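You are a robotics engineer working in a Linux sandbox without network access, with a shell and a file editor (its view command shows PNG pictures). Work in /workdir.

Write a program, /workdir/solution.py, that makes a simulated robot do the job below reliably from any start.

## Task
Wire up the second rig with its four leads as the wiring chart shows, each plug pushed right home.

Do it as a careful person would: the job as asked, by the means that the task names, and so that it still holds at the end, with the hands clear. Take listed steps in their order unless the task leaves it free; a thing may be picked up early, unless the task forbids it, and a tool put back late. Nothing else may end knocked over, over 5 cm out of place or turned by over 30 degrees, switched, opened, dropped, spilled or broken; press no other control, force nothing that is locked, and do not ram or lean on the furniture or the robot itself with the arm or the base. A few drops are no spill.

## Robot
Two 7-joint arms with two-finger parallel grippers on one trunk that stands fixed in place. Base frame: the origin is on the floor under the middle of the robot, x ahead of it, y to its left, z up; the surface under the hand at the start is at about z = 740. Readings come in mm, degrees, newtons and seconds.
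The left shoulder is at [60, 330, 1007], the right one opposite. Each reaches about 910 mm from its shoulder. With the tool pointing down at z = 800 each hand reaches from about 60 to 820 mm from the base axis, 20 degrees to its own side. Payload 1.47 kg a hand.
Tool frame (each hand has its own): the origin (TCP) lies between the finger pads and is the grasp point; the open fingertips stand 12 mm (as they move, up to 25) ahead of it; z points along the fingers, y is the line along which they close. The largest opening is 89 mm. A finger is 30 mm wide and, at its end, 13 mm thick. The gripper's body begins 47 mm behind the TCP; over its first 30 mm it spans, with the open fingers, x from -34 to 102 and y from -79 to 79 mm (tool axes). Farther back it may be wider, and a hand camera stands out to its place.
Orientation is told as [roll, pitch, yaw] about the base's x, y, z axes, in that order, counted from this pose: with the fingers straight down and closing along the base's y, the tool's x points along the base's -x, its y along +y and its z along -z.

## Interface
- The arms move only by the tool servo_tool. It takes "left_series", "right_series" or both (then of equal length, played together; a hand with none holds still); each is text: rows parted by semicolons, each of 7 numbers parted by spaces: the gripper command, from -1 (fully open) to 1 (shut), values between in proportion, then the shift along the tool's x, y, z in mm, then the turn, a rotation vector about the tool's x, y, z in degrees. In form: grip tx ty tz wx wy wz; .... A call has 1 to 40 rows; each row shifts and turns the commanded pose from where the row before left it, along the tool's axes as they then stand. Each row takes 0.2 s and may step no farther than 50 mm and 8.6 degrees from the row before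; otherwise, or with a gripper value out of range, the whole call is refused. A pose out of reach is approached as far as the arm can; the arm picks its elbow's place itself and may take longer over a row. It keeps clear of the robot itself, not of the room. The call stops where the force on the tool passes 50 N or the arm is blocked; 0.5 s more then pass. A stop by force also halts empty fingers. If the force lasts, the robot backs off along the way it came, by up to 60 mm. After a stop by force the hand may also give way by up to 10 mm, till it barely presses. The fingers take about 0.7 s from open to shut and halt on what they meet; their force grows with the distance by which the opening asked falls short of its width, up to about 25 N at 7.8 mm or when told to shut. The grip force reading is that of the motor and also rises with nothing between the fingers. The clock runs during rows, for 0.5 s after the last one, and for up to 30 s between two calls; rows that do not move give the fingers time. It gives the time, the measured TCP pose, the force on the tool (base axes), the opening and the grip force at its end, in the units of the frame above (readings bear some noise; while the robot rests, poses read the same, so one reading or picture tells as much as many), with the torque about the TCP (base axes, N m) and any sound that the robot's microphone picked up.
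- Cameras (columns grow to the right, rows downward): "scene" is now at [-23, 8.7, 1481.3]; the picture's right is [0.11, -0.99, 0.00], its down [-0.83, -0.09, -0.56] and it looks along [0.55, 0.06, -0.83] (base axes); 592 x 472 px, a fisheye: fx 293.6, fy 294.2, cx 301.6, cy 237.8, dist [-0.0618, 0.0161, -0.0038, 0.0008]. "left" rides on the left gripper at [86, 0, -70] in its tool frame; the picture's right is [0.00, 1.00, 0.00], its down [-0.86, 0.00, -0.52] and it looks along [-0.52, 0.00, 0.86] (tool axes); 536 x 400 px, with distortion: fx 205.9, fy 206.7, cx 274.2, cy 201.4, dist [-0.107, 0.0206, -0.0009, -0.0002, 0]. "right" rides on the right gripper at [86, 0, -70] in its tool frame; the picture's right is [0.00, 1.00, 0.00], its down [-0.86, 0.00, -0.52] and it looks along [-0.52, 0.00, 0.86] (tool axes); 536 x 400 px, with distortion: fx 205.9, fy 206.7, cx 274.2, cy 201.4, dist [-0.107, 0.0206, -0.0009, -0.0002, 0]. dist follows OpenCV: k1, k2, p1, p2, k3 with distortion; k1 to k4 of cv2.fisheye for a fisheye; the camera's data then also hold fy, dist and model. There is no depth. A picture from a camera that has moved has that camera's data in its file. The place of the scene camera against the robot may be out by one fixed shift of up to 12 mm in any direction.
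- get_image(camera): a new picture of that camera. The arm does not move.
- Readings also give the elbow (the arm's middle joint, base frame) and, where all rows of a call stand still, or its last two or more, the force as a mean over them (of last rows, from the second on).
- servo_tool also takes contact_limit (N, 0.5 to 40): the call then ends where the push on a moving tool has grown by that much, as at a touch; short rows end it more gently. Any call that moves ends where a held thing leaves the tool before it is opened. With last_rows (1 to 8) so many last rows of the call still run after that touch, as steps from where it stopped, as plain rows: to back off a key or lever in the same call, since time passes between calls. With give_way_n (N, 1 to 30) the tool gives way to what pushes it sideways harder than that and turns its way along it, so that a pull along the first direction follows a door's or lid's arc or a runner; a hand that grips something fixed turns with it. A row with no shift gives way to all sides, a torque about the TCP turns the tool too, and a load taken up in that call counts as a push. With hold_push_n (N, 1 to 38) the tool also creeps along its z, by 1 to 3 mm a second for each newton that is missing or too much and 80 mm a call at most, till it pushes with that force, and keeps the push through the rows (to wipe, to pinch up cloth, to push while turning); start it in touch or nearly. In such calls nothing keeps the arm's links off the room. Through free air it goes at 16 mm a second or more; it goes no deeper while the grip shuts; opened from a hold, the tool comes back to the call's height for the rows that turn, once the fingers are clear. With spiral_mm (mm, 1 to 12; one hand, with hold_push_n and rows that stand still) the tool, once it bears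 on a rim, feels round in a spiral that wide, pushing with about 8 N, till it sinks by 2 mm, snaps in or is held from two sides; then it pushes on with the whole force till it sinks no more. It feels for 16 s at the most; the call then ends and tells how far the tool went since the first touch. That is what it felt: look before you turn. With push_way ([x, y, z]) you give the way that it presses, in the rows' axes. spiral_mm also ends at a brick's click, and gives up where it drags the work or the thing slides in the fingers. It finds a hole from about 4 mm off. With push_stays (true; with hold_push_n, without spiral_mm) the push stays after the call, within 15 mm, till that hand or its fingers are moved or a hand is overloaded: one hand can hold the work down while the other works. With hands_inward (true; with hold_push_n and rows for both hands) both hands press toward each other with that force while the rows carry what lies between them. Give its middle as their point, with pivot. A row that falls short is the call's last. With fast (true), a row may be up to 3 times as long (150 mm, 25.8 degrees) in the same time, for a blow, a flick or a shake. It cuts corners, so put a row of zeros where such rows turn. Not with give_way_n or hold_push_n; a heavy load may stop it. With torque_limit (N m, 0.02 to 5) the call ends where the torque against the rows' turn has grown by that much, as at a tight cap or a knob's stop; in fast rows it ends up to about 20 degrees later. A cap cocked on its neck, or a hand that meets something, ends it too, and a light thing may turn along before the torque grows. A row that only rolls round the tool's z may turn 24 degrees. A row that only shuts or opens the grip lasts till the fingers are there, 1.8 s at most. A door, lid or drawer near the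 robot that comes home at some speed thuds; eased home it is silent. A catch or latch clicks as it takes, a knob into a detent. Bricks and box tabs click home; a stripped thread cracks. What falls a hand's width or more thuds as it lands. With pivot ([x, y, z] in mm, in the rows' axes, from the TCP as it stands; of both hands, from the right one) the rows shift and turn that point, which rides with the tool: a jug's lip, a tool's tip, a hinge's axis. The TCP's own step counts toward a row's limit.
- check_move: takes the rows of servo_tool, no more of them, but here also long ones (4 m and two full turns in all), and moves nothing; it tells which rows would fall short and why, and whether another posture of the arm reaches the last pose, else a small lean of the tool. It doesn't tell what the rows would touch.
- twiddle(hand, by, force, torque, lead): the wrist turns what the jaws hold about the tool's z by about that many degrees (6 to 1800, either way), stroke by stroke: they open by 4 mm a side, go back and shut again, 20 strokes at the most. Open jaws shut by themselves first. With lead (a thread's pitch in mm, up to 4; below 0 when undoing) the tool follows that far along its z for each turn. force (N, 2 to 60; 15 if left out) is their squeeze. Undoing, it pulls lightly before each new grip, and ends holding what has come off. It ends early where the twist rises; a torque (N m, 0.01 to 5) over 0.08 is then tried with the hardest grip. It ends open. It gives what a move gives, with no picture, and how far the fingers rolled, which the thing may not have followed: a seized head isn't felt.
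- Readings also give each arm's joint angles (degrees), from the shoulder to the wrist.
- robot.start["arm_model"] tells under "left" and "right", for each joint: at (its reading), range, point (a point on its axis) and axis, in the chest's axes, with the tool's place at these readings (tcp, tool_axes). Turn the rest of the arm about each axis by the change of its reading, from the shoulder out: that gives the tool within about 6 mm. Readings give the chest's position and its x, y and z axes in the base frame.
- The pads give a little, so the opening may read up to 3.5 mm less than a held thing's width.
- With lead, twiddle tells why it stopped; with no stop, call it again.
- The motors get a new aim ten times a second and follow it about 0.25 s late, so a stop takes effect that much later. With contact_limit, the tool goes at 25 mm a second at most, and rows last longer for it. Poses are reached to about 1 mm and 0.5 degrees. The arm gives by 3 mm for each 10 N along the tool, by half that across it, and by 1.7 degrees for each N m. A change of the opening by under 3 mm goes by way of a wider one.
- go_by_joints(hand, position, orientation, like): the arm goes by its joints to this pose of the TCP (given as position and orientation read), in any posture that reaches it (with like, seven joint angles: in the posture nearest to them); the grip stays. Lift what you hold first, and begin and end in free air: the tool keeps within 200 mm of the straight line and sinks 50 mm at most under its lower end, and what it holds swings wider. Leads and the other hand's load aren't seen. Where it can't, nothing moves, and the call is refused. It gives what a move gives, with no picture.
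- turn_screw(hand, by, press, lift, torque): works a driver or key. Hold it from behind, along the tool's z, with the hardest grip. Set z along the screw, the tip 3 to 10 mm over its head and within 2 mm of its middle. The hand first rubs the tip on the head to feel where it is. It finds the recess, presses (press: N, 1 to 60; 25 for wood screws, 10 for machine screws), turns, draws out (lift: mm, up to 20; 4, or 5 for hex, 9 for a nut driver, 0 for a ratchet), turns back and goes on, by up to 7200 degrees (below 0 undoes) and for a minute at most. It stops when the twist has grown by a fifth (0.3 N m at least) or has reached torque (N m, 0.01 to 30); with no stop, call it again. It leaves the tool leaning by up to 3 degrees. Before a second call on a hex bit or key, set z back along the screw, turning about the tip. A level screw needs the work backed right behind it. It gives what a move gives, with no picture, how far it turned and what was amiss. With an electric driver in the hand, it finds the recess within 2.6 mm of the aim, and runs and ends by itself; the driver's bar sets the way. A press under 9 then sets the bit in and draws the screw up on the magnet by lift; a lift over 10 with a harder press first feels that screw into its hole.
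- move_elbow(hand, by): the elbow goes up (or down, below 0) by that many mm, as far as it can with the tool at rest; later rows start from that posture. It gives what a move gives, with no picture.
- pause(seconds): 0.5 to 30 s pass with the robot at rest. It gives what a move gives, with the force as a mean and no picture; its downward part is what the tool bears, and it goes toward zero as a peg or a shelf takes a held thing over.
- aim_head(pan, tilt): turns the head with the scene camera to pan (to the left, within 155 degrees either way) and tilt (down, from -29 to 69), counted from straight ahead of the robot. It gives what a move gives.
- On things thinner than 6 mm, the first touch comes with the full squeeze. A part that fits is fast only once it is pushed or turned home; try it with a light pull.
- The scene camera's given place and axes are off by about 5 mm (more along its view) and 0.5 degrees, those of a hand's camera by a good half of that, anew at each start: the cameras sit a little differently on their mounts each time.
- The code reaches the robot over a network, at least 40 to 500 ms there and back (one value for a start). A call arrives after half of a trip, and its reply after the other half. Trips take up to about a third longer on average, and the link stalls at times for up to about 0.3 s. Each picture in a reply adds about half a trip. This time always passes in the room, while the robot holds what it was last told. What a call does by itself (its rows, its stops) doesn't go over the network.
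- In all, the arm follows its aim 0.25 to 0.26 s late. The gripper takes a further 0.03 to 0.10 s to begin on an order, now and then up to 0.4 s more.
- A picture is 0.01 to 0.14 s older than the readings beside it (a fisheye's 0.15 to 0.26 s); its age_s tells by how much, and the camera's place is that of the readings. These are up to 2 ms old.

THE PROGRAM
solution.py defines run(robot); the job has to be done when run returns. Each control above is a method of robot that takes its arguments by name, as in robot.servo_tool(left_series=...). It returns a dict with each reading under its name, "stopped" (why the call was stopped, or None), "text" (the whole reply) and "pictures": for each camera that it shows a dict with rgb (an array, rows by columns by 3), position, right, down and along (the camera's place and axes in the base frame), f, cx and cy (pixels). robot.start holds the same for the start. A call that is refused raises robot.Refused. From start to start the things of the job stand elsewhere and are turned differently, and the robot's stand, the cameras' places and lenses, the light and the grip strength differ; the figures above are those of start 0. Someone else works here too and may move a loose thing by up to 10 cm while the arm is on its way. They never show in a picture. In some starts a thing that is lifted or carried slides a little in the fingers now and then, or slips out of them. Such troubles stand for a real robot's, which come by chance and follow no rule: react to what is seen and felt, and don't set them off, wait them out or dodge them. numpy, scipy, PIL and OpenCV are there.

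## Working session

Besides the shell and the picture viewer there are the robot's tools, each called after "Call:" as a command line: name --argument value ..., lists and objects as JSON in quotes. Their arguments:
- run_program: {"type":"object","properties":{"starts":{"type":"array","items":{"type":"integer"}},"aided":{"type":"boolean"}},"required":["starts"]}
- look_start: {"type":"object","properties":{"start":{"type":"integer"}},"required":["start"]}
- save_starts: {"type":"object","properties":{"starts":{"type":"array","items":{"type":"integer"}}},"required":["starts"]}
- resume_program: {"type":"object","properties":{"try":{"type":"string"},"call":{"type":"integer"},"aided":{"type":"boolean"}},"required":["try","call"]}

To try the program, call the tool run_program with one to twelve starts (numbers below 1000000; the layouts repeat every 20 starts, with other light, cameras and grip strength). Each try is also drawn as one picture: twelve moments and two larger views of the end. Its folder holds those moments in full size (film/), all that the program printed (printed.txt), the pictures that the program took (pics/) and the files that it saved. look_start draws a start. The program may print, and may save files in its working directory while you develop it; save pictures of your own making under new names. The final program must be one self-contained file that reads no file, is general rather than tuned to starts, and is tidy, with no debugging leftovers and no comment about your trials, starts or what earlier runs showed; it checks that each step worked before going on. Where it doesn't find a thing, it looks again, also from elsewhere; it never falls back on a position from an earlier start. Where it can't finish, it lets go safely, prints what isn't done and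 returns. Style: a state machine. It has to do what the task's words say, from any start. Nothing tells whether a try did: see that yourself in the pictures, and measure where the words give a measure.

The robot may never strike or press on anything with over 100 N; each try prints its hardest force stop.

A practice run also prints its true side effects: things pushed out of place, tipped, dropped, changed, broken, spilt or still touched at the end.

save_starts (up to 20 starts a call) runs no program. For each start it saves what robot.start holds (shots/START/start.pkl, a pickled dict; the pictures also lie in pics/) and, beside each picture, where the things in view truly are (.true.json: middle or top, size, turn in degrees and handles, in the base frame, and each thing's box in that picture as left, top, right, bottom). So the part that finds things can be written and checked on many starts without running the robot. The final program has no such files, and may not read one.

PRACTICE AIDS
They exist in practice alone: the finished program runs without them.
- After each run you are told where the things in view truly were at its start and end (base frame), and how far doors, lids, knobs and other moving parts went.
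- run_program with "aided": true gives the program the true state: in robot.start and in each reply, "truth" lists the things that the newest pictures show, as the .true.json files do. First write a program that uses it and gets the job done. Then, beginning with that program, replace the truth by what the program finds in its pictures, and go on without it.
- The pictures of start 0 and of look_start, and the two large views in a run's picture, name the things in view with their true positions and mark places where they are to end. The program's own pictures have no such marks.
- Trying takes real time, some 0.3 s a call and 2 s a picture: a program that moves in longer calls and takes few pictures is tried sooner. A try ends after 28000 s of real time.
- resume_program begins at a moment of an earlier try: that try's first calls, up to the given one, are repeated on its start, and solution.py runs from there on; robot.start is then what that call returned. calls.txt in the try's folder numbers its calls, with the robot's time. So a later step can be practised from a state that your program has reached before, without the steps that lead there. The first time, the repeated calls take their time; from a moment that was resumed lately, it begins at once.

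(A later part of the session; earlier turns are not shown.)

```bash
cd /workdir; python3 -c "
import json,pickle
for i in range(20):
    T={}
    for c in ['scene','left','right']:
        for t in json.load(open(f'shots/{i}/pics/000_{c}.true.json'))['things']:
            T[(t['name'],tuple(t['centre']))]=t
    print(i,[t for t in T.values() if 'chart' in t['name']])
"; cat shots/5/pics/000_left.true.json
```

```text
0 []
1 [{'name': 'wiring chart', 'centre': [758.0, 163.0, 864.0], 'size': [400.0, 163.0, 248.0], 'yaw': -86.0, 'tilt': 0, 'foot_top_z': [740.0, 988.0], 'box': [304, 235, 553, 396]}]
2 [{'name': 'wiring chart', 'centre': [854.0, 159.0, 864.0], 'size': [400.0, 163.0, 248.0], 'yaw': -87.0, 'tilt': 0, 'foot_top_z': [740.0, 988.0], 'box': [310, 264, 512, 392]}]
3 []
4 [{'name': 'wiring chart', 'centre': [746.0, 225.0, 864.0], 'size': [400.0, 163.0, 248.0], 'yaw': -90.0, 'tilt': 0, 'foot_top_z': [740.0, 988.0], 'box': [322, 222, 552, 372]}]
5 [{'name': 'wiring chart', 'centre': [803.0, 104.0, 864.0], 'size': [400.0, 163.0, 248.0], 'yaw': -91.0, 'tilt': 0, 'foot_top_z': [740.0, 988.0], 'box': [306, 250, 507, 389]}]
6 [{'name': 'wiring chart', 'centre': [763.0, 97.0, 864.0], 'size': [400.0, 163.0, 248.0], 'yaw': -90.0, 'tilt': 0, 'foot_top_z': [740.0, 988.0], 'box': [320, 227, 533, 365]}]
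7 []
8 []
9 [{'name': 'wiring chart', 'centre': [747.0, 203.0, 864.0], 'size': [400.0, 163.0, 248.0], 'yaw': -91.0, 'tilt': 0, 'foot_top_z': [740.0, 988.0], 'box': [319, 227, 549, 375]}]
10 [{'name': 'wiring chart', 'centre': [753.0, 115.0, 864.0], 'size': [400.0, 163.0, 248.0], 'yaw': -89.0, 'tilt': 0, 'foot_top_z': [740.0, 988.0], 'box': [308, 237, 532, 387]}]
11 []
12 [{'name': 'wiring chart', 'centre': [748.0, 73.0, 864.0], 'size': [400.0, 163.0, 248.0], 'yaw': -91.0, 'tilt': 0, 'foot_top_z': [740.0, 988.0], 'box': [280, 241, 450, 361]}]
13 [{'name': 'wiring chart', 'centre': [764.0, 123.0, 864.0], 'size': [400.0, 163.0, 248.0], 'yaw': -91.0, 'tilt': 0, 'foot_top_z': [740.0, 988.0], 'box': [305, 231, 510, 371]}]
14 []
15 [{'name': 'wiring chart', 'centre': [808.0, 114.0, 864.0], 'size': [400.0, 163.0, 248.0], 'yaw': -84.0, 'tilt': 0, 'foot_top_z': [740.0, 988.0], 'box': [314, 227, 503, 351]}]
16 []
17 [{'name': 'wiring chart', 'centre': [758.0, 99.0, 864.0], 'size': [400.0, 163.0, 248.0], 'yaw': -92.0, 'tilt': 0, 'foot_top_z': [740.0, 988.0], 'box': [310, 238, 519, 381]}]
18 [{'name': 'wiring chart', 'centre': [764.0, 89.0, 864.0], 'size': [400.0, 163.0, 248.0], 'yaw': -87.0, 'tilt': 0, 'foot_top_z': [740.0, 988.0], 'box': [297, 240, 526, 399]}]
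19 []
{"time_s": 0.0, "things": [{"name": "red lead", "centre": [357.0, -47.0, 742.0], "corners": [[289.0, -58.0, 742.0], [438.0, -89.0, 746.0], [447.0, -30.0, 746.0], [296.0, -17.0, 742.0]], "top_z": 746.0, "box": [114, 33, 172, 148]}, {"name": "red plug", "centre": [469.0, -33.0, 746.0], "size": [12.0, 12.0, 46.0], "yaw": -99.0, "tilt": 90, "foot_top_z": [740.0, 752.0], "box": [162, 146, 171, 170]}, {"name": "red plug", "centre": [460.0, -92.0, 746.0], "size": [12.0, 12.0, 46.0], "yaw": -99.0, "tilt": 90, "foot_top_z": [740.0, 752.0], "box": [130, 141, 140, 166]}, {"name": "blue lead", "centre": [424.0, 142.0, 742.0], "corners": [[356.0, 155.0, 742.0], [359.0, 116.0, 742.0], [512.0, 118.0, 745.0], [508.0, 178.0, 745.0]], "top_z": 745.0, "box": [238, 80, 283, 179]}, {"name": "blue plug", "centre": [530.0, 179.0, 745.0], "size": [17.0, 10.0, 45.0], "yaw": -86.0, "tilt": 90, "foot_top_z": [740.0, 750.0], "box": [278, 177, 288, 199]}, {"name": "blue plug", "centre": [534.0, 119.0, 745.0], "size": [17.0, 10.0, 45.0], "yaw": -86.0, "tilt": 90, "foot_top_z": [740.0, 750.0], "box": [247, 179, 257, 200]}, {"name": "yellow lead", "centre": [457.0, -276.0, 743.0], "corners": [[391.0, -291.0, 742.0], [417.0, -328.0, 742.0], [546.0, -255.0, 746.0], [513.0, -205.0, 746.0]], "top_z": 746.0, "box": [13, 114, 96, 195]}, {"name": "yellow plug", "centre": [533.0, -192.0, 746.0], "size": [12.0, 12.0, 50.0], "yaw": -57.0, "tilt": 90, "foot_top_z": [740.0, 752.0], "box": [92, 180, 113, 199]}, {"name": "yellow plug", "centre": [566.0, -242.0, 746.0], "size": [12.0, 12.0, 50.0], "yaw": -57.0, "tilt": 90, "foot_top_z": [740.0, 752.0], "box": [78, 194, 99, 211]}, {"name": "white lead", "centre": [453.0, -58.0, 744.0], "corners": [[388.0, -65.0, 747.0], [519.0, -115.0, 745.0], [545.0, -61.0, 745.0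], [414.0, -11.0, 744.0]], "top_z": 747.0, "box": [125, 107, 177, 195]}, {"name": "white plug", "centre": [564.0, -70.0, 745.0], "size": [17.0, 10.0, 45.0], "yaw": -115.0, "tilt": 90, "foot_top_z": [740.0, 750.0], "box": [156, 194, 167, 212]}, {"name": "white plug", "centre": [539.0, -124.0, 745.0], "size": [17.0, 10.0, 45.0], "yaw": -115.0, "tilt": 90, "foot_top_z": [740.0, 750.0], "box": [128, 182, 139, 201]}, {"name": "servo carton", "centre": [415.0, 430.0, 750.0], "size": [56.0, 42.0, 21.0], "yaw": -93.0, "tilt": 0, "foot_top_z": [740.0, 761.0], "box": [408, 116, 455, 147]}, {"name": "camera carton", "centre": [495.0, 430.0, 748.0], "size": [46.0, 46.0, 16.0], "yaw": -90.0, "tilt": 0, "foot_top_z": [740.0, 756.0], "box": [398, 160, 433, 187]}, {"name": "bearing carton", "centre": [575.0, 430.0, 748.0], "size": [50.0, 36.0, 16.0], "yaw": -86.0, "tilt": 0, "foot_top_z": [740.0, 756.0], "box": [387, 199, 417, 219]}, {"name": "wiring chart", "centre": [803.0, 104.0, 864.0], "size": [400.0, 163.0, 248.0], "yaw": -91.0, "tilt": 0, "foot_top_z": [740.0, 988.0], "box": [161, 256, 343, 347]}]}
```

View /workdir/runs/002_start5/pics/000_left.png

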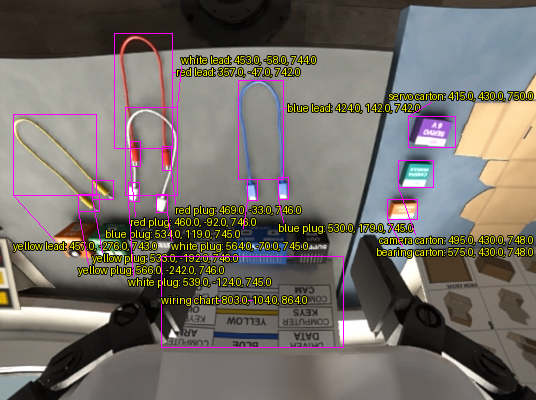

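```bash
cd /workdir; cat > geo.py <<'EOF'
import numpy as np, cv2, json, pickle
from scipy.spatial.transform import Rotation as Rot

def load(path):
    p=json.load(open(path.replace('.png','.json')))
    p={k:(np.array(v,float) if isinstance(v,list) else v) for k,v in p.items()}
    p['rgb']=cv2.imread(path)[:,:,::-1].copy()
    return p
def project(pic,P):
    P=np.asarray(P,float); d=P-pic['position']
    x,y,z=d@pic['right'],d@pic['down'],d@pic['along']
    k=pic['dist']
    if pic['model']=='fisheye':
        r=np.hypot(x,y)+1e-9; t=np.arctan2(r,z); t2=t*t
        s=t*(1+t2*(k[0]+t2*(k[1]+t2*(k[2]+t2*k[3]))))/r
        u,v=x*s,y*s
    else:
        z=np.maximum(z,1e-3); a,b=x/z,y/z; r2=a*a+b*b
        g=1+r2*(k[0]+r2*(k[1]+r2*k[4]))
        u=a*g+2*k[2]*a*b+k[3]*(r2+2*a*a); v=b*g+k[2]*(r2+2*b*b)+2*k[3]*a*b
    return np.stack([u*pic['f']+pic['cx'],v*pic['fy']+pic['cy']],-1)
def ray(pic,uv):
    uv=np.asarray(uv,float).reshape(-1,1,2)
    K=np.array([[pic['f'],0,pic['cx']],[0,pic['fy'],pic['cy']],[0,0,1]])
    if pic['model']=='fisheye': n=cv2.fisheye.undistortPoints(uv,K,np.array(pic['dist'],float))
    else: n=cv2.undistortPointsIter(uv,K,np.array(pic['dist'],float),None,None,(3,50,1e-9))
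    n=n.reshape(-1,2)
    d=n[:,:1]*pic['right']+n[:,1:]*pic['down']+pic['along']
    return d/np.linalg.norm(d,axis=1,keepdims=True)
def onz(pic,uv,z):
    d=ray(pic,uv); return pic['position']+d*((z-pic['position'][2])/d[:,2:])
def plane(pic,o,ex,ey,w,h,s):
    """picture of the plane o+ex*u+ey*v, s px per mm"""
    u,v=np.meshgrid(np.arange(int(w*s))/s,np.arange(int(h*s))/s)
    P=np.asarray(o,float)+u[...,None]*np.asarray(ex,float)+v[...,None]*np.asarray(ey,float)
    q=project(pic,P).astype(np.float32)
    return cv2.remap(pic['rgb'],q[...,0],q[...,1],cv2.INTER_CUBIC)
def tri(pics,uvs):
    A=np.zeros((3,3));b=np.zeros(3)
    for p,uv in zip(pics,uvs):
        d=ray(p,uv)[0];M=np.eye(3)-np.outer(d,d);A+=M;b+=M@p['position']
    X=np.linalg.solve(A,b)
    return X,[np.round(project(p,X)-uv,1) for p,uv in zip(pics,uvs)]
def save(path,rgb): cv2.imwrite(path,np.ascontiguousarray(rgb[:,:,::-1]))
EOF
python3 -c "
from geo import *
p=load('shots/0/pics/000_scene.png')
for n,(u,v) in dict(s0=(132,560),s1=(228,566),d0=(250,572),d1=(420,582),c0=(445,586),c1=(775,608),k0=(797,612),k1=(910,622),a0=(933,628),a1=(1035,635)).items():
    print(n,onz(p,[u/5+200-.4,v/5+90-.4],740).round())
"
cat > solution.py <<'EOF'
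import numpy as np
from scipy.spatial.transform import Rotation as Rot
R0=np.diag([-1.,1,-1])
def ori(o): return Rot.from_euler('xyz',o,degrees=True).as_matrix()@R0
class H:
    def __init__(s,robot): s.r=robot; s.last=robot.start; s.g={'left':-1,'right':-1}
    def pose(s,h): return np.array(s.last[h+'_position']),ori(s.last[h+'_orientation'])
    def go(s,h,p,o,step=40,**kw):
        p0,Ra=s.pose(h); Rb=ori(o); p=np.array(p,float)
        w=Rot.from_matrix(Ra.T@Rb).as_rotvec()
        n=int(max(1,np.ceil(np.linalg.norm(p-p0)/step),np.ceil(np.degrees(np.linalg.norm(w))/7)))
        rows=[];R=Ra
        for i in range(n):
            d=R.T@((p-p0)/n)
            rows.append(' '.join(f'{v:.3f}' for v in [s.g[h],*d,*np.degrees(w/n)]))
            R=R@Rot.from_rotvec(w/n).as_matrix()
        s.last=s.r.servo_tool(**{h+'_series':';'.join(rows)},**kw)
        print('go',h,p,o,'->',s.last[h+'_position'],s.last[h+'_orientation'],s.last['stopped'],list(s.last['pictures']),s.last['clock'])
        return s.last
def run(robot):
    h=H(robot)
    r=h.go('right',[380,-380,1050],[0,0,0]); print(r['text'])
    for y in [260,180,100,20,-60,-140,-220]:
        h.go('left',[540,y,810],[0,-25,0])
        r=robot.get_image(camera='left')
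    print(r['text'])
    h.go('left',[500,100,900],[0,-45,0]);robot.get_image(camera='left')
    h.go('left',[500,200,830],[0,0,0]);robot.get_image(camera='left')
    h.go('left',[520,150,800],[0,0,0]);robot.get_image(camera='left')
    h.go('left',[520,-30,800],[0,0,0]);robot.get_image(camera='left')
    h.go('left',[540,-170,800],[0,0,0]);robot.get_image(camera='left')
    h.go('left',[400,200,1050],[0,0,0])
EOF
```

```text
s0 [[590. 338. 740.]]
s1 [[591. 269. 740.]]
d0 [[587. 252. 740.]]
d1 [[589. 137. 740.]]
c0 [[588. 120. 740.]]
c1 [[595. -98. 740.]]
k0 [[ 593. -113.  740.]]
k1 [[ 595. -190.  740.]]
a0 [[ 592. -206.  740.]]
a1 [[ 596. -280.  740.]]
```

```bash
cd /workdir; sed -i 's/\[260,180,100,20,-60,-140,-220\]/[300,200,100,20,-60,-150,-240]/' solution.py
```

```text
(no output)
```

Call:
run_program --starts '[0]'

```text
start 0: the program ran to its end; ended at 33 s after 26 calls; force stops 0; side effects: none; picture: runs/003_start0/film.png
truly, at the start (base frame, mm): red lead middle [373.0, 129.0, 743.0]; red plug middle [485.0, 136.0, 746.0], turned -102.0 degrees; red plug middle [473.0, 77.0, 746.0], turned -102.0 degrees; blue lead middle [382.0, 228.0, 742.0]; blue plug middle [494.0, 239.0, 745.0], turned -100.0 degrees; blue plug middle [483.0, 180.0, 745.0], turned -100.0 degrees; yellow lead middle [428.0, -238.0, 743.0]; yellow plug middle [505.0, -155.0, 746.0], turned -58.0 degrees; yellow plug middle [537.0, -206.0, 746.0], turned -58.0 degrees; white lead middle [350.0, -3.0, 742.0]; white plug middle [461.0, 11.0, 745.0], turned -98.0 degrees; white plug middle [452.0, -48.0, 745.0], turned -98.0 degrees; servo carton middle [365.0, 480.0, 750.0], turned -93.0 degrees; camera carton middle [445.0, 480.0, 748.0], turned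 -90.0 degrees; bearing carton middle [525.0, 480.0, 748.0], turned -86.0 degrees
truly, at the end (base frame, mm): red lead middle [373.0, 129.0, 743.0]; red plug middle [485.0, 136.0, 746.0], turned -102.0 degrees; red plug middle [473.0, 77.0, 746.0], turned -102.0 degrees; blue lead middle [382.0, 228.0, 742.0]; blue plug middle [494.0, 239.0, 745.0], turned -100.0 degrees; blue plug middle [483.0, 180.0, 745.0], turned -100.0 degrees; yellow lead middle [428.0, -238.0, 743.0]; yellow plug middle [505.0, -155.0, 746.0], turned -58.0 degrees; yellow plug middle [537.0, -206.0, 746.0], turned -58.0 degrees; white lead middle [350.0, -3.0, 742.0]; white plug middle [461.0, 11.0, 745.0], turned -98.0 degrees; white plug middle [452.0, -48.0, 745.0], turned -98.0 degrees; thick disc middle [402.0, -482.0, 746.0], turned -30.0 degrees; thick disc middle [492.0, -482.0, 746.0], turned -70.0 degrees; glued block middle [587.0, -510.0, 759.0], turned -86.0 degrees; glued block middle [587.0, -580.0, 759.0], turned -3.0 degrees
go right [ 380. -380. 1050.] [0, 0, 0] -> [379.9, -380.0, 1049.2] [0.2, 0.0, 0.1] None [] 2.1
clock: 2.1
left_position: [407.9, 218.7, 1074.2]
left_orientation: [0.0, 0.0, 0.1]
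left_contact_force: [0.5, 0.1, -0.4]
left_wrist_torque: [0.0, 0.02, 0.02]
left_gripper_width: 88.6
left_grip_force: 0.1
left_joint angles: [36.9, -23.0, -15.4, 121.0, -6.0, 81.3, -156.3]
left_elbow: [12.7, 385.0, 1296.6]
right_position: [379.9, -380.0, 1049.2]
right_orientation: [0.2, 0.0, 0.1]
right_contact_force: [0.4, 0.7, -0.3]
right_wrist_torque: [-0.04, -0.01, 0.02]
right_gripper_width: 88.4
right_grip_force: 0.0
right_joint angles: [47.1, -43.3, -39.5, 130.1, -25.7, 86.3, -162.2]
right_elbow: [-33.4, -480.2, 1248.7]
right joints allow a turn about the tool's z of: [360.0, -70.0]
chest position: [-0.1, 0.0, 1007.2]
chest axes: [[1.0, 0.0, 0.0], [0.0, 1.0, 0.0], [0.0, 0.0, 1.0]]
head pan, tilt: [6.3, 56.2]
go left [540. 300. 810.] [0, -25, 0] -> [538.7, 298.9, 810.2] [0.0, -24.7, 0.1] None [] 4.7
go left [540. 200. 810.] [0, -25, 0] -> [540.1, 200.1, 809.4] [0.0, -25.2, -0.1] None [] 6.5
go left [540. 100. 810.] [0, -25, 0] -> [538.0, 101.9, 810.1] [0.0, -25.2, -0.2] None [] 8.4
go left [540.  20. 810.] [0, -25, 0] -> [539.3, 22.2, 810.5] [-0.2, -24.7, 0.3] None [] 10.2
go left [540. -60. 810.] [0, -25, 0] -> [542.9, -63.3, 807.2] [0.3, -25.2, 0.0] None [] 12.1
go left [ 540. -150.  810.] [0, -25, 0] -> [541.3, -153.2, 811.4] [0.0, -25.1, 0.0] None [] 13.9
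go left [ 540. -240.  810.] [0, -25, 0] -> [539.2, -237.4, 810.6] [-0.1, -24.8, 0.0] None [] 16.5
taken
go left [500. 100. 900.] [0, -45, 0] -> [501.6, 101.8, 901.7] [-0.2, -44.8, 0.1] None [] 19.7
go left [500. 200. 830.] [0, 0, 0] -> [498.6, 198.9, 829.9] [0.2, -0.2, -0.1] None [] 23.0
go left [520. 150. 800.] [0, 0, 0] -> [521.0, 151.3, 799.9] [0.2, 0.2, 0.1] None [] 24.9
go left [520. -30. 800.] [0, 0, 0] -> [517.2, -28.8, 801.0] [-0.2, -0.3, 0.1] None [] 27.2
go left [ 540. -170.  800.] [0, 0, 0] -> [526.2, -89.2, 799.7] [-0.4, 0.0, -0.3] None [] 29.0
go left [ 400.  200. 1050.] [0, 0, 0] -> [403.3, 197.1, 1050.2] [-0.2, -0.3, 0.2] None [] 32.4
```

```bash
cd /workdir; ls runs/003_start0 runs/003_start0/pics; cat runs/003_start0/calls.txt | cut -c1-200; python3 -c "
import cv2,glob,numpy as np
f=sorted(glob.glob('runs/003_start0/pics/*left.png'))
print(f)
ims=[cv2.imread(x)[::-1,::-1] for x in f[-12:]]
cv2.imwrite('v/a.png',np.vstack([np.hstack(ims[k*3:k*3+3]) for k in range(4)]))
"
```

```text
runs/003_start0:
calls.txt
film
film.png
pics
printed.txt
solution.py

runs/003_start0/pics:
000_left.json
000_left.png
000_right.json
000_right.png
000_scene.json
000_scene.png
003_left.json
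003_left.png
006_left.json
006_left.png
008_left.json
008_left.png
010_left.json
010_left.png
013_left.json
013_left.png
015_left.json
015_left.png
017_left.json
017_left.png
020_left.json
020_left.png
022_left.json
022_left.png
025_left.json
025_left.png
027_left.json
027_left.png
029_left.json
029_left.png
1 2.1 s servo_tool
2 4.7 s servo_tool
3 5.0 s get_image
4 6.5 s servo_tool
5 6.8 s get_image
6 8.4 s servo_tool
7 8.7 s get_image
8 10.2 s servo_tool
9 10.5 s get_image
10 12.1 s servo_tool
11 12.3 s get_image
12 13.9 s servo_tool
13 14.2 s get_image
14 16.5 s servo_tool
15 16.8 s get_image
16 19.7 s servo_tool
17 19.9 s get_image
18 23.0 s servo_tool
19 23.5 s get_image
20 24.9 s servo_tool
21 25.2 s get_image
22 27.2 s servo_tool
23 27.5 s get_image
24 29.0 s servo_tool
25 29.3 s get_image
26 32.4 s servo_tool
['runs/003_start0/pics/000_left.png', 'runs/003_start0/pics/003_left.png', 'runs/003_start0/pics/006_left.png', 'runs/003_start0/pics/008_left.png', 'runs/003_start0/pics/010_left.png', 'runs/003_start0/pics/013_left.png', 'runs/003_start0/pics/015_left.png', 'runs/003_start0/pics/017_left.png', 'runs/003_start0/pics/020_left.png', 'runs/003_start0/pics/022_left.png', 'runs/003_start0/pics/025_left.png', 'runs/003_start0/pics/027_left.png', 'runs/003_start0/pics/029_left.png']
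```

View /workdir/v/a.png

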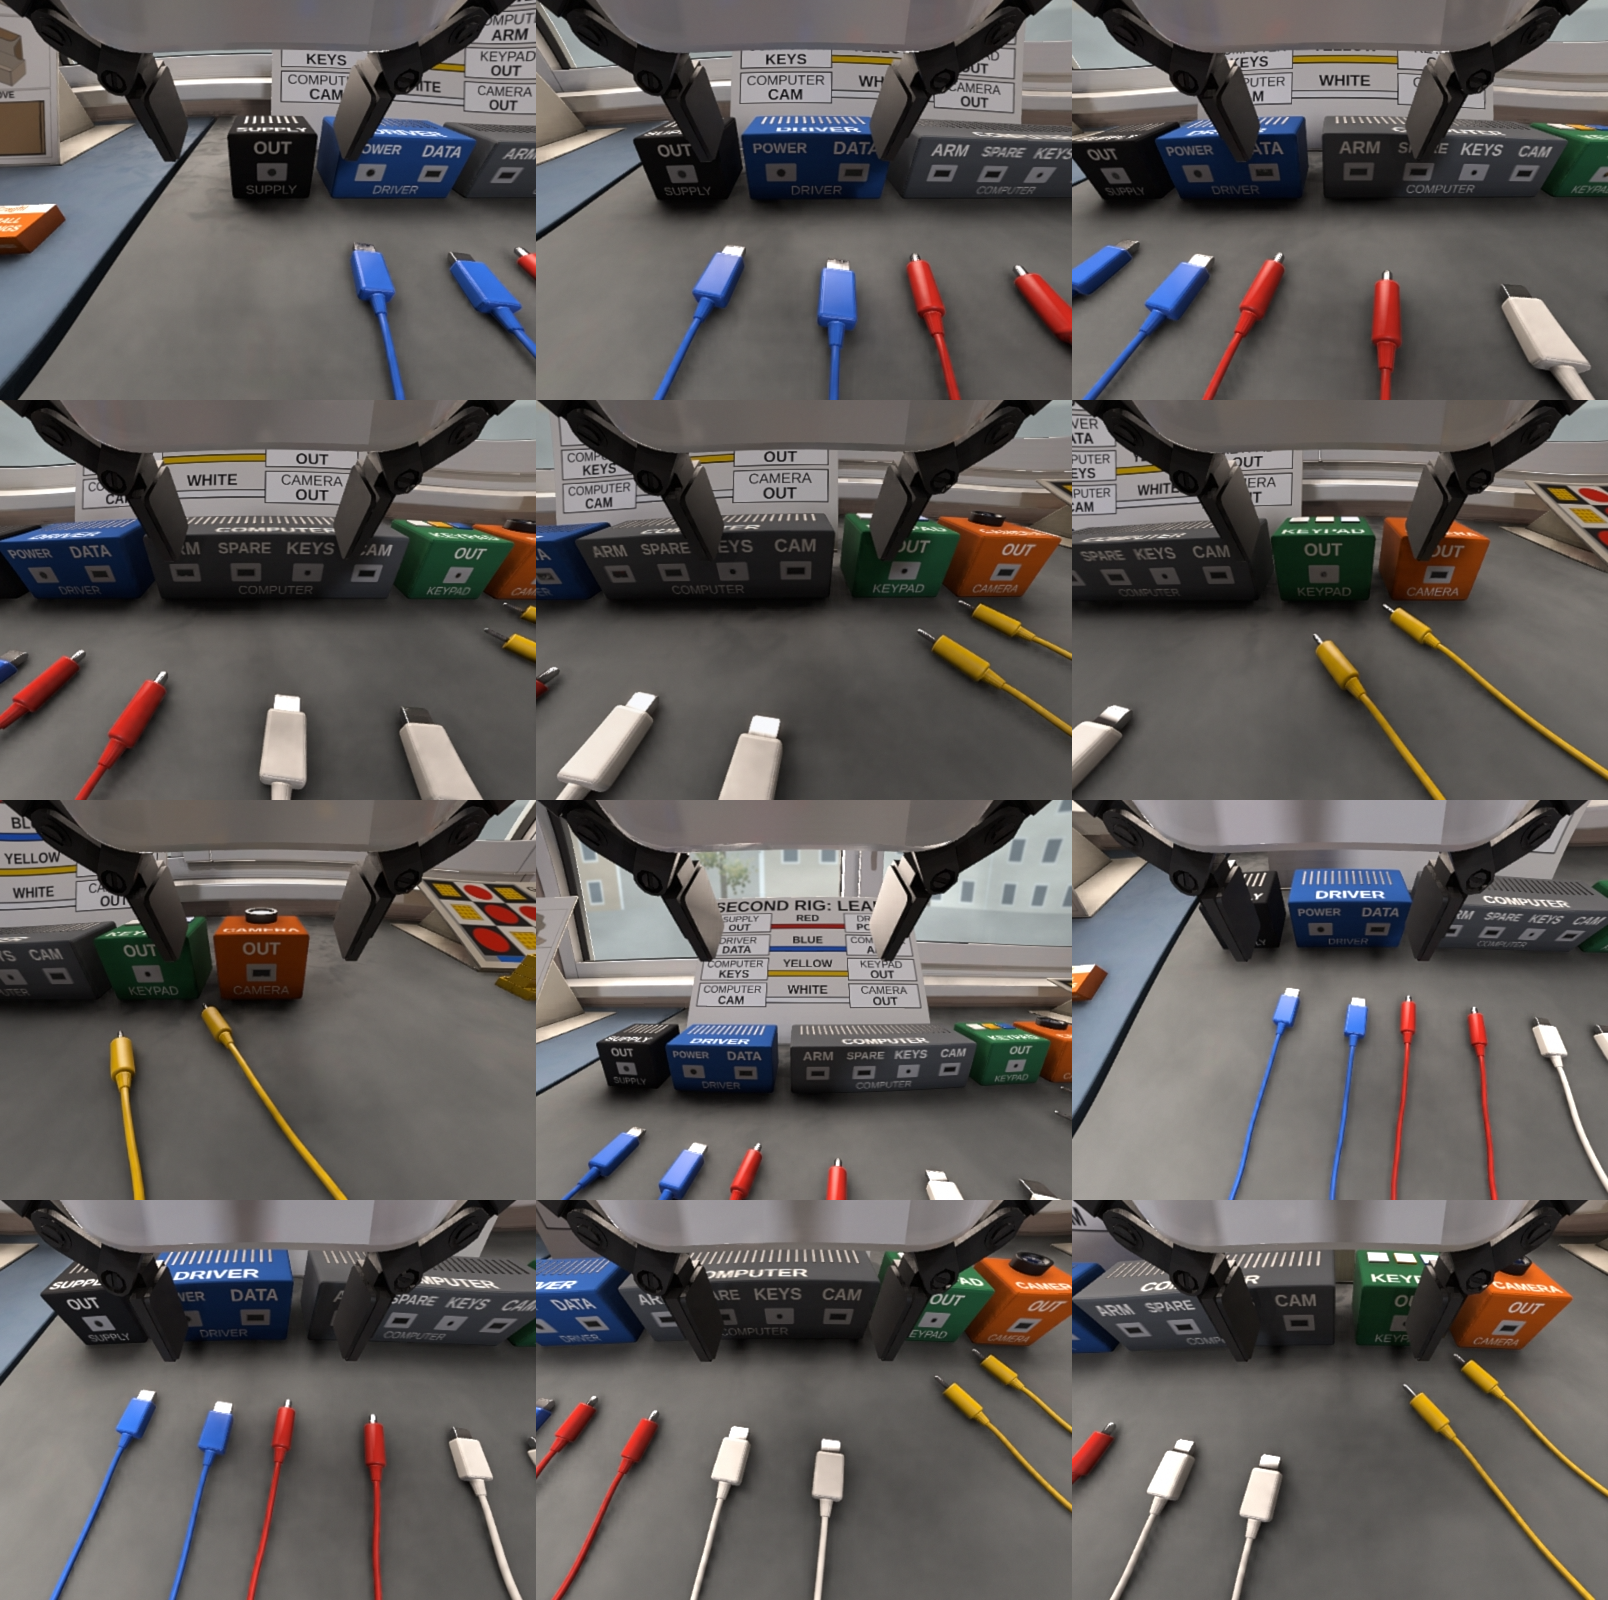

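```bash
cd /workdir; python3 -c "
from geo import *
import glob
f=sorted(glob.glob('runs/003_start0/pics/*left.png'))[1:]
rows=[]
for k,y in enumerate([300,200,100,20,-60,-150,-240]):
    p=load(f[k])
    rows.append(plane(p,[592,y+100,810],[0,-1,0],[0,0,-1],200,80,4))
rows.append(rows[0]*0)
save('v/a.png',np.vstack([np.hstack(rows[2*k:2*k+2]) for k in range(4)]))
a=cv2.imread(f[1])[::-1,::-1][230:370,130:536]
b=cv2.imread(f[3])[::-1,::-1][230:370,70:476]
c=cv2.imread(f[6])[::-1,::-1][130:270,0:406]
cv2.imwrite('v/b.png',cv2.resize(np.vstack([a,b,c]),None,fx=3.5,fy=3.5,interpolation=cv2.INTER_CUBIC))
"
```

```text
(no output)
```

View /workdir/v/a.png

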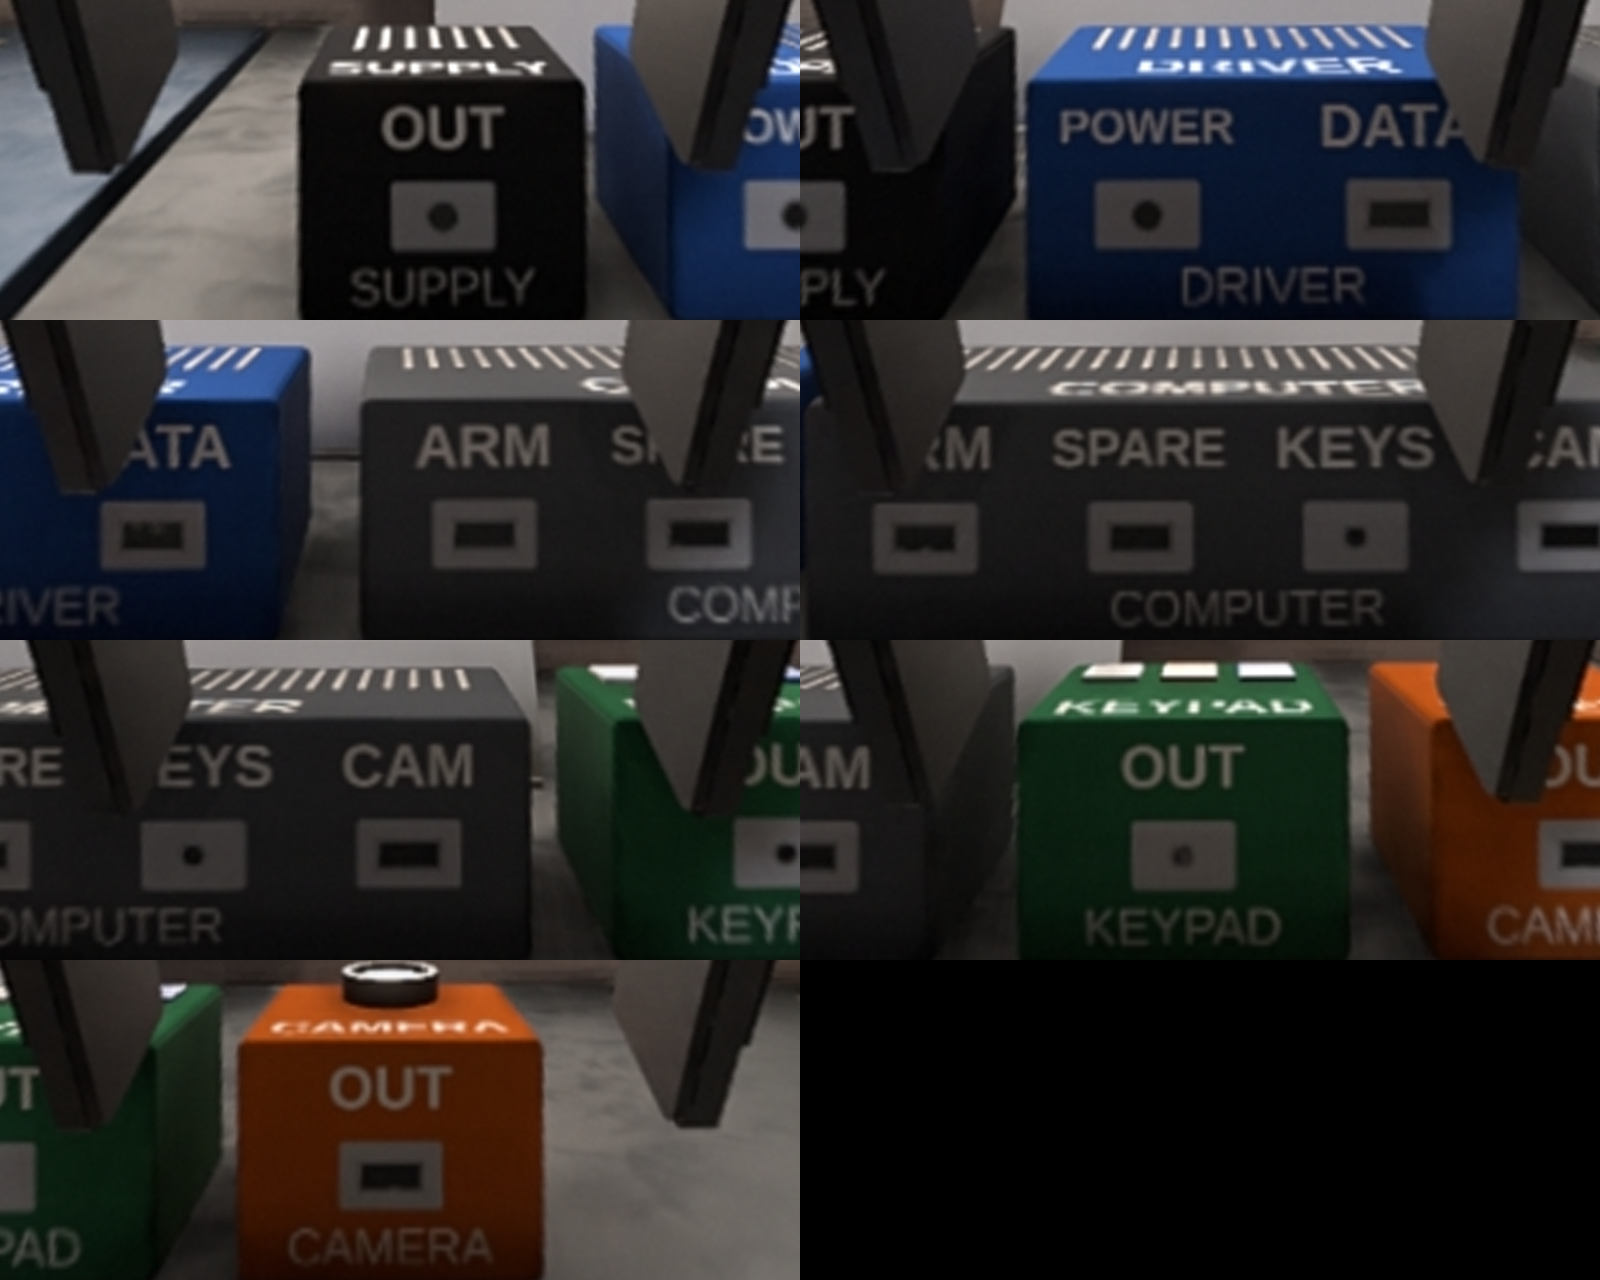

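View /workdir/v/b.png

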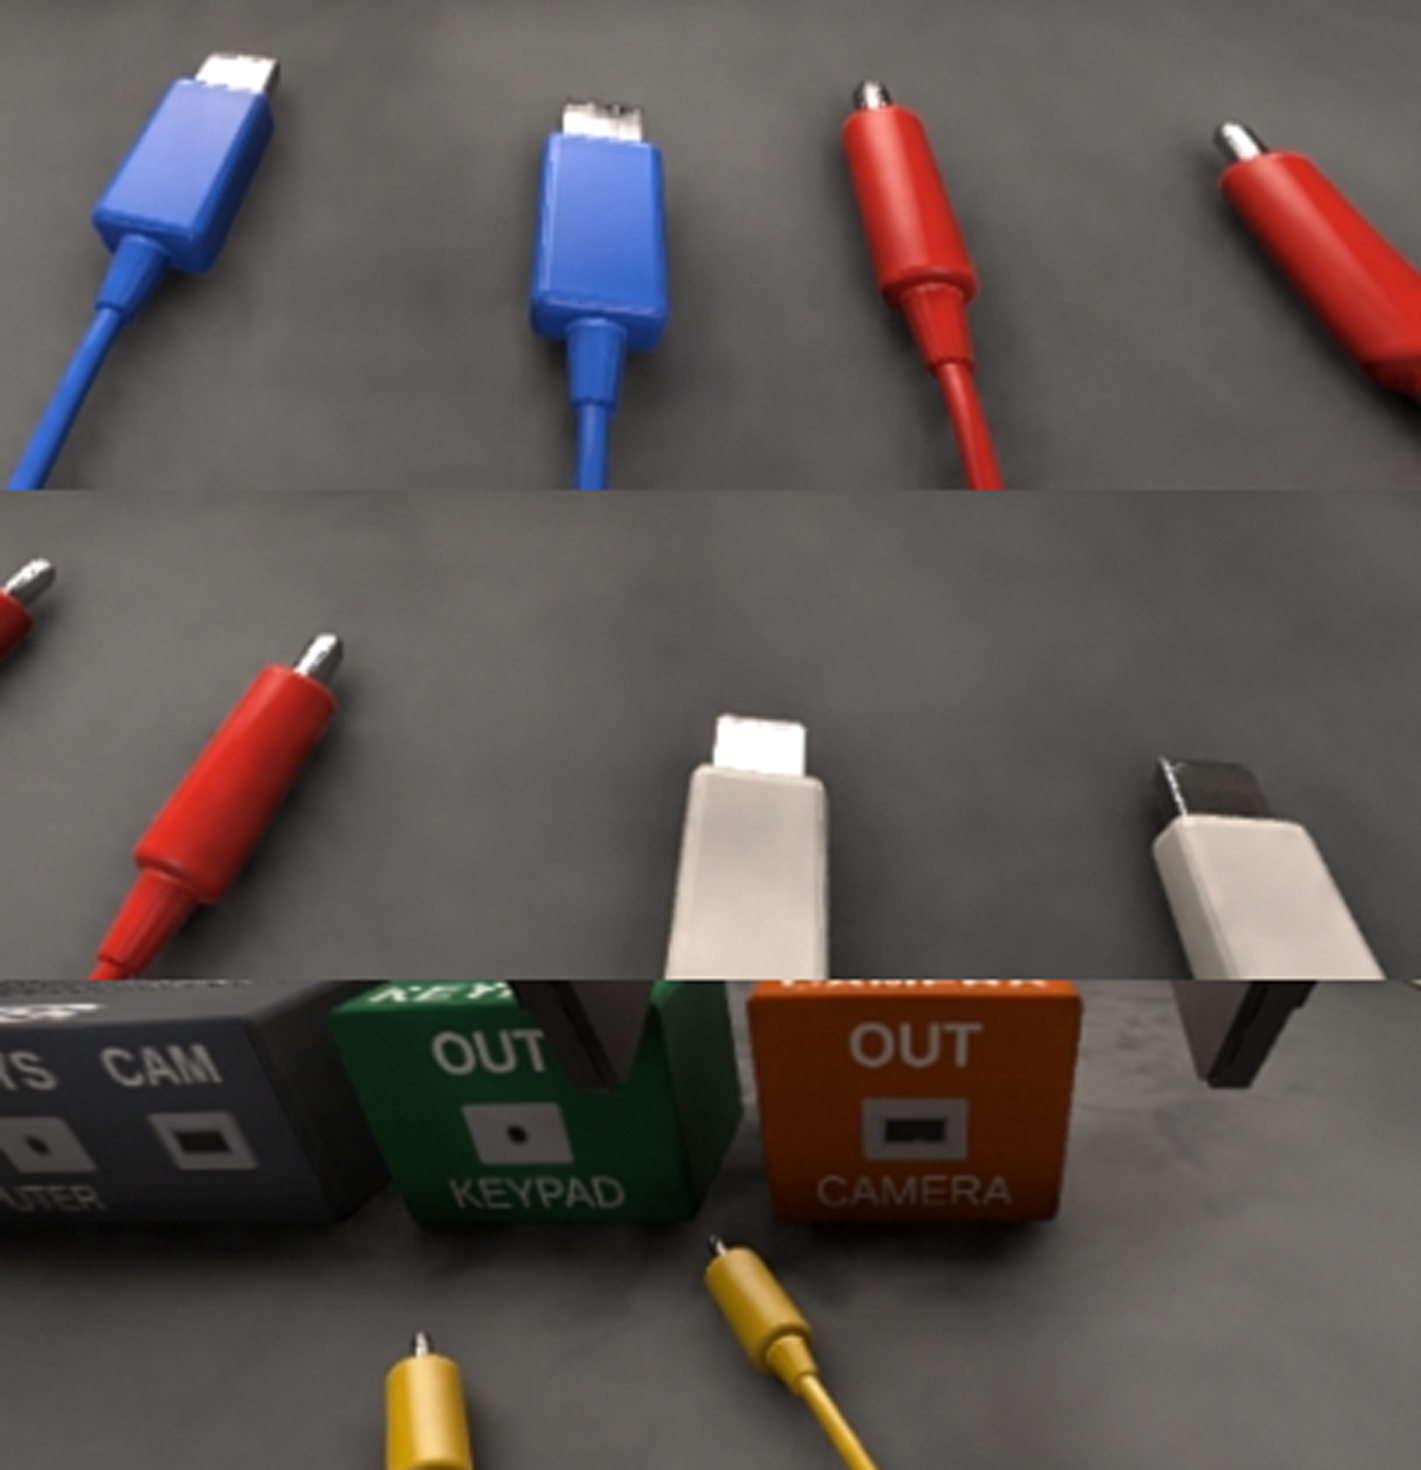

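```bash
cd /workdir; cat > t1.py <<'EOF'
from geo import *
import glob
f=sorted(glob.glob('runs/003_start0/pics/*left.png'))[1:]
P=[load(x) for x in f]
ys=[300,200,100,20,-60,-150,-240]
def uv(k,px,py):
    px=px%800;py=py%320
    return project(P[k],[592,ys[k]+100-px/4,810-py/4])
def T(n,*obs):
    X,r=tri([P[o[0]] for o in obs],[uv(*o) for o in obs]);print(n,X.round(1),r)
T('power',(0,795,216),(1,1147,215))
T('data',(1,1399,214),(2,153,536))
T('arm',(2,485,535),(3,925,538))
T('spare',(2,699,534),(3,1140,538))
T('keys',(3,1356,537),(4,193,856))
T('keypad',(4,786,853),(5,1183,856))
T('drv top r',(1,1028,84),(0,668,84))
T('kp top l',(4,612,720),(5,1018,719))
for p in P: print(p['position'],p['age_s'])
EOF
python3 t1.py
```

```text
power [574.6 211.8 764.9] [array([0. , 0.1]), array([-0. , -0.1])]
data [575.1 155.5 764.7] [array([-0. , -0.3]), array([0. , 0.3])]
arm [574.2  81.3 764.9] [array([-0. , -0.3]), array([0. , 0.3])]
spare [574.4  33.5 764.9] [array([-0. , -0.4]), array([0. , 0.4])]
keys [574.3 -14.5 764.8] [array([ 0., -0.]), array([-0. ,  0.1])]
keypad [ 575.1 -146.6  764.9] [array([-0. , -0.2]), array([0. , 0.2])]
drv top r [577.3 239.  793.4] [array([-0. ,  0.1]), array([ 0. , -0.1])]
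kp top l [ 578.3 -108.7  794.1] [array([-0. ,  0.4]), array([-0. , -0.4])]
[431.6 298.4 837.9] 0.046
[432.5 200.1 836.5] 0.029
[430.1 101.8 836.9] 0.016
[431.7  21.4 838.1] 0.023
[434.8 -63.8 834. ] 0.023
[ 433.2 -153.5  838.2] 0.027
[ 431.9 -237.4  838.1] 0.019
[392.4 101.8 890.9] 0.033
[412.3 198.7 899.6] 0.017
[434.9 150.6 870.4] 0.041
[430.4 -28.6 870.6] 0.044
[441.5 -88.2 868.8] 0.037
```

```bash
cd /workdir; cat > base.py <<'EOF'
import numpy as np
from scipy.spatial.transform import Rotation as Rot
R0=np.diag([-1.,1,-1])
def ori(o): return Rot.from_euler('xyz',o,degrees=True).as_matrix()@R0
class H:
    def __init__(s,robot): s.r=robot; s.last=robot.start; s.g={'left':-1,'right':-1}
    def pose(s,h): return np.array(s.last[h+'_position']),ori(s.last[h+'_orientation'])
    def show(s,tag,h):
        l=s.last
        print(tag,'->',l[h+'_position'],l[h+'_orientation'],'F',l[h+'_contact_force'],'T',l[h+'_wrist_torque'],'w',l[h+'_gripper_width'],l[h+'_grip_force'],l['stopped'],l['clock'])
        extra=[x for x in l['text'].split('\n') if not x.startswith(('left_','right_','chest','head','clock','left joints','right joints'))]
        if extra: print('     ',extra)
    def rows(s,h,p,o,step=40):
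        p0,Ra=s.pose(h); Rb=ori(o); p=np.array(p,float)
        w=Rot.from_matrix(Ra.T@Rb).as_rotvec()
        n=int(max(1,np.ceil(np.linalg.norm(p-p0)/step),np.ceil(np.degrees(np.linalg.norm(w))/7)))
        rows=[];R=Ra
        for i in range(n):
            d=R.T@((p-p0)/n)
            rows.append(' '.join(f'{v:.3f}' for v in [s.g[h],*d,*np.degrees(w/n)]))
            R=R@Rot.from_rotvec(w/n).as_matrix()
        return ';'.join(rows)
    def go(s,h,p,o,step=40,**kw):
        s.last=s.r.servo_tool(**{h+'_series':s.rows(h,p,o,step)},**kw)
        s.show(f'go {h} {np.round(p,1)} {o}',h)
        return s.last
    def raw(s,h,rows,**kw):
        s.last=s.r.servo_tool(**{h+'_series':';'.join(' '.join(f'{v:.3f}' for v in [s.g[h],*r]) for r in rows)},**kw)
        s.show(f'raw {h} {len(rows)}x{rows[0]} {kw}',h)
        return s.last
    def grip(s,h,g,n=1):
        s.g[h]=g; return s.raw(h,[[0]*6]*n)
EOF
cat base.py > solution.py; cat >> solution.py <<'EOF'
def run(robot):
    h=H(robot); Z=[0]*6
    h.go('right',[380,-380,1000],[0,0,0])
    h.go('left',[480,320,800],[0,0,0])
    for i in range(3): h.raw('left',[Z])
    for i in range(3): h.go('left',[480,320,800],[0,0,0])
    for ax in range(3):
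        for sg in [1,1,1,1,-1,-1,-1,-1]:
            r=[0]*6; r[ax]=0.5*sg; h.raw('left',[r])
    for g in [-1,-0.5,0,0.3,0.6,0.75,1]:
        h.grip('left',g)
        h.go('left',[480,320,775],[0,0,0])
        h.raw('left',[[0,0,1.5,0,0,0]]*20,contact_limit=3)
        h.raw('left',[Z]*3)
        h.go('left',[480,320,790],[0,0,0])
    robot.get_image(camera='left')
    h.go('left',[450,320,850],[0,0,0])
    for hand,ys in [('left',[370,200,50,-100]),('right',[100,-50,-200,-330])]:
        if hand=='right':
            h.go('left',[380,380,1000],[0,0,0])
        for y in ys:
            h.go(hand,[480,y,850],[0,0,0]); print(h.last[hand+'_joint angles'],[x for x in h.last['text'].split('\n') if 'allow' in x])
            for sg in [1,-1]:
                r=robot.check_move(**{hand+'_series':';'.join([f'-1 0 0 0 0 0 {15*sg}']*12)})
                print('check',hand,y,sg,r['text'])
    print({k:v for k,v in r.items() if k!='text'})
EOF
```

```text
(no output)
```

Call:
run_program --starts '[0]'

```text
start 0: the program ran to its end; ended at 117 s after 94 calls; force stops 0; side effects: none; picture: runs/004_start0/film.png
truly, at the start (base frame, mm): red lead middle [373.0, 129.0, 743.0]; red plug middle [485.0, 136.0, 746.0], turned -102.0 degrees; red plug middle [473.0, 77.0, 746.0], turned -102.0 degrees; blue lead middle [382.0, 228.0, 742.0]; blue plug middle [494.0, 239.0, 745.0], turned -100.0 degrees; blue plug middle [483.0, 180.0, 745.0], turned -100.0 degrees; yellow lead middle [428.0, -238.0, 743.0]; yellow plug middle [505.0, -155.0, 746.0], turned -58.0 degrees; yellow plug middle [537.0, -206.0, 746.0], turned -58.0 degrees; white lead middle [350.0, -3.0, 742.0]; white plug middle [461.0, 11.0, 745.0], turned -98.0 degrees; white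 plug middle [452.0, -48.0, 745.0], turned -98.0 degrees; servo carton middle [365.0, 480.0, 750.0], turned -93.0 degrees; camera carton middle [445.0, 480.0, 748.0], turned -90.0 degrees; bearing carton middle [525.0, 480.0, 748.0], turned -86.0 degrees
truly, at the end (base frame, mm): red lead middle [373.0, 129.0, 743.0]; red plug middle [485.0, 136.0, 746.0], turned -102.0 degrees; blue lead middle [382.0, 228.0, 742.0]; blue plug middle [494.0, 239.0, 745.0], turned -100.0 degrees; blue plug middle [483.0, 180.0, 745.0], turned -100.0 degrees; yellow lead middle [428.0, -238.0, 743.0]; yellow plug middle [505.0, -155.0, 746.0], turned -58.0 degrees; yellow plug middle [537.0, -206.0, 746.0], turned -58.0 degrees; white lead middle [350.0, -3.0, 742.0]; white plug middle [461.0, 11.0, 745.0], turned -98.0 degrees; white plug middle [452.0, -48.0, 745.0], turned -98.0 degrees; thick disc middle [492.0, -482.0, 746.0], turned -70.0 degrees; thick disc middle [402.0, -482.0, 746.0], turned -30.0 degrees; glued block middle [587.0, -510.0, 759.0], turned -86.0 degrees; servo carton middle [365.0, 480.0, 750.0], turned -93.0 degrees; camera carton middle [445.0, 480.0, 748.0], turned -90.0 degrees
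truly, parts that move: brown mailer right inner wall turns from 90 (shut) to 0 (open) degrees: -0 at the start, -0 to -0 on the way, -0 at the end
another posture of the arm reaches the last pose)
check left -100 -1 every row is in reach
go left [ 380  380 1000] [0, 0, 0] -> [377.9, 380.8, 1000.5] [-0.3, 0.2, 0.2] F [0.0, 0.1, 0.1] T [-0.02, 0.02, 0.03] w 0.0 20.3 None 103.6
go right [480 100 850] [0, 0, 0] -> [475.9, 102.3, 852.1] [-0.2, 0.0, 0.0] F [-0.2, -0.4, -0.4] T [0.01, 0.0, 0.0] w 88.4 0.0 None 107.0
[66.7, 34.3, -25.7, 92.4, 16.7, 57.3, -144.2] ["right joints allow a turn about the tool's z of: [340.0, -40.0]"]
check right 100 1 every row is in reach
check right 100 -1 right hand would fall short: row 6, 7, 8, 9, 10, 11, 12 (row 6: joint 7 at its end (1 is at the shoulder); short by 0.0 mm and 12.0 degrees; another posture of the arm reaches the last pose)
go right [480 -50 850] [0, 0, 0] -> [484.5, -50.6, 850.0] [0.1, 0.0, 0.0] F [-0.2, -0.1, 0.4] T [-0.02, 0.01, 0.02] w 88.4 0.1 None 109.3
[63.1, 18.2, -31.4, 117.4, 12.7, 47.6, -155.7] ["right joints allow a turn about the tool's z of: [360.0, -20.0]"]
check right -50 1 every row is in reach
check right -50 -1 right hand would fall short: row 6, 7, 8, 9, 10, 11, 12 (row 6: joint 7 at its end (1 is at the shoulder); short by 1.0 mm and 15.0 degrees; another posture of the arm reaches the last pose)
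go right [ 480 -200  850] [0, 0, 0] -> [478.9, -197.5, 847.8] [0.1, 0.0, 0.1] F [-0.6, -0.8, 0.2] T [-0.01, -0.01, -0.03] w 88.4 0.1 None 111.5
[56.7, 5.7, -39.4, 133.1, 5.5, 42.5, -166.8] ["right joints allow a turn about the tool's z of: [360.0, -10.0]"]
check right -200 1 every row is in reach
check right -200 -1 right hand would fall short: row 5, 6, 7, 8, 9, 10, 11, 12 (row 5: joint 7 at its end (1 is at the shoulder); short by 0.0 mm and 11.0 degrees; another posture of the arm reaches the last pose)
go right [ 480 -330  850] [0, 0, 0] -> [478.7, -334.1, 850.8] [0.1, -0.1, 0.2] F [0.5, -0.1, 0.7] T [-0.07, -0.04, 0.03] w 88.4 0.0 None 115.8
[-87.8, 20.1, 88.3, 136.1, -27.9, 46.8, -159.9] ["right joints allow a turn about the tool's z of: [350.0, -40.0]"]
check right -330 1 every row is in reach
check right -330 -1 right hand would fall short: row 4, 5, 6, 7, 8, 9, 10, 11, 12 (row 4: joint 7 at its end (1 is at the shoulder); short by 1.0 mm and 13.0 degrees; another posture of the arm reaches the last pose)
{'stopped': None, 'right hand would fall short': 'row 4, 5, 6, 7, 8, 9, 10, 11, 12 (row 4: joint 7 at its end (1 is at the shoulder); short by 1.0 mm and 13.0 degrees; another posture of the arm reaches the last pose)', 'pictures': {}}
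```

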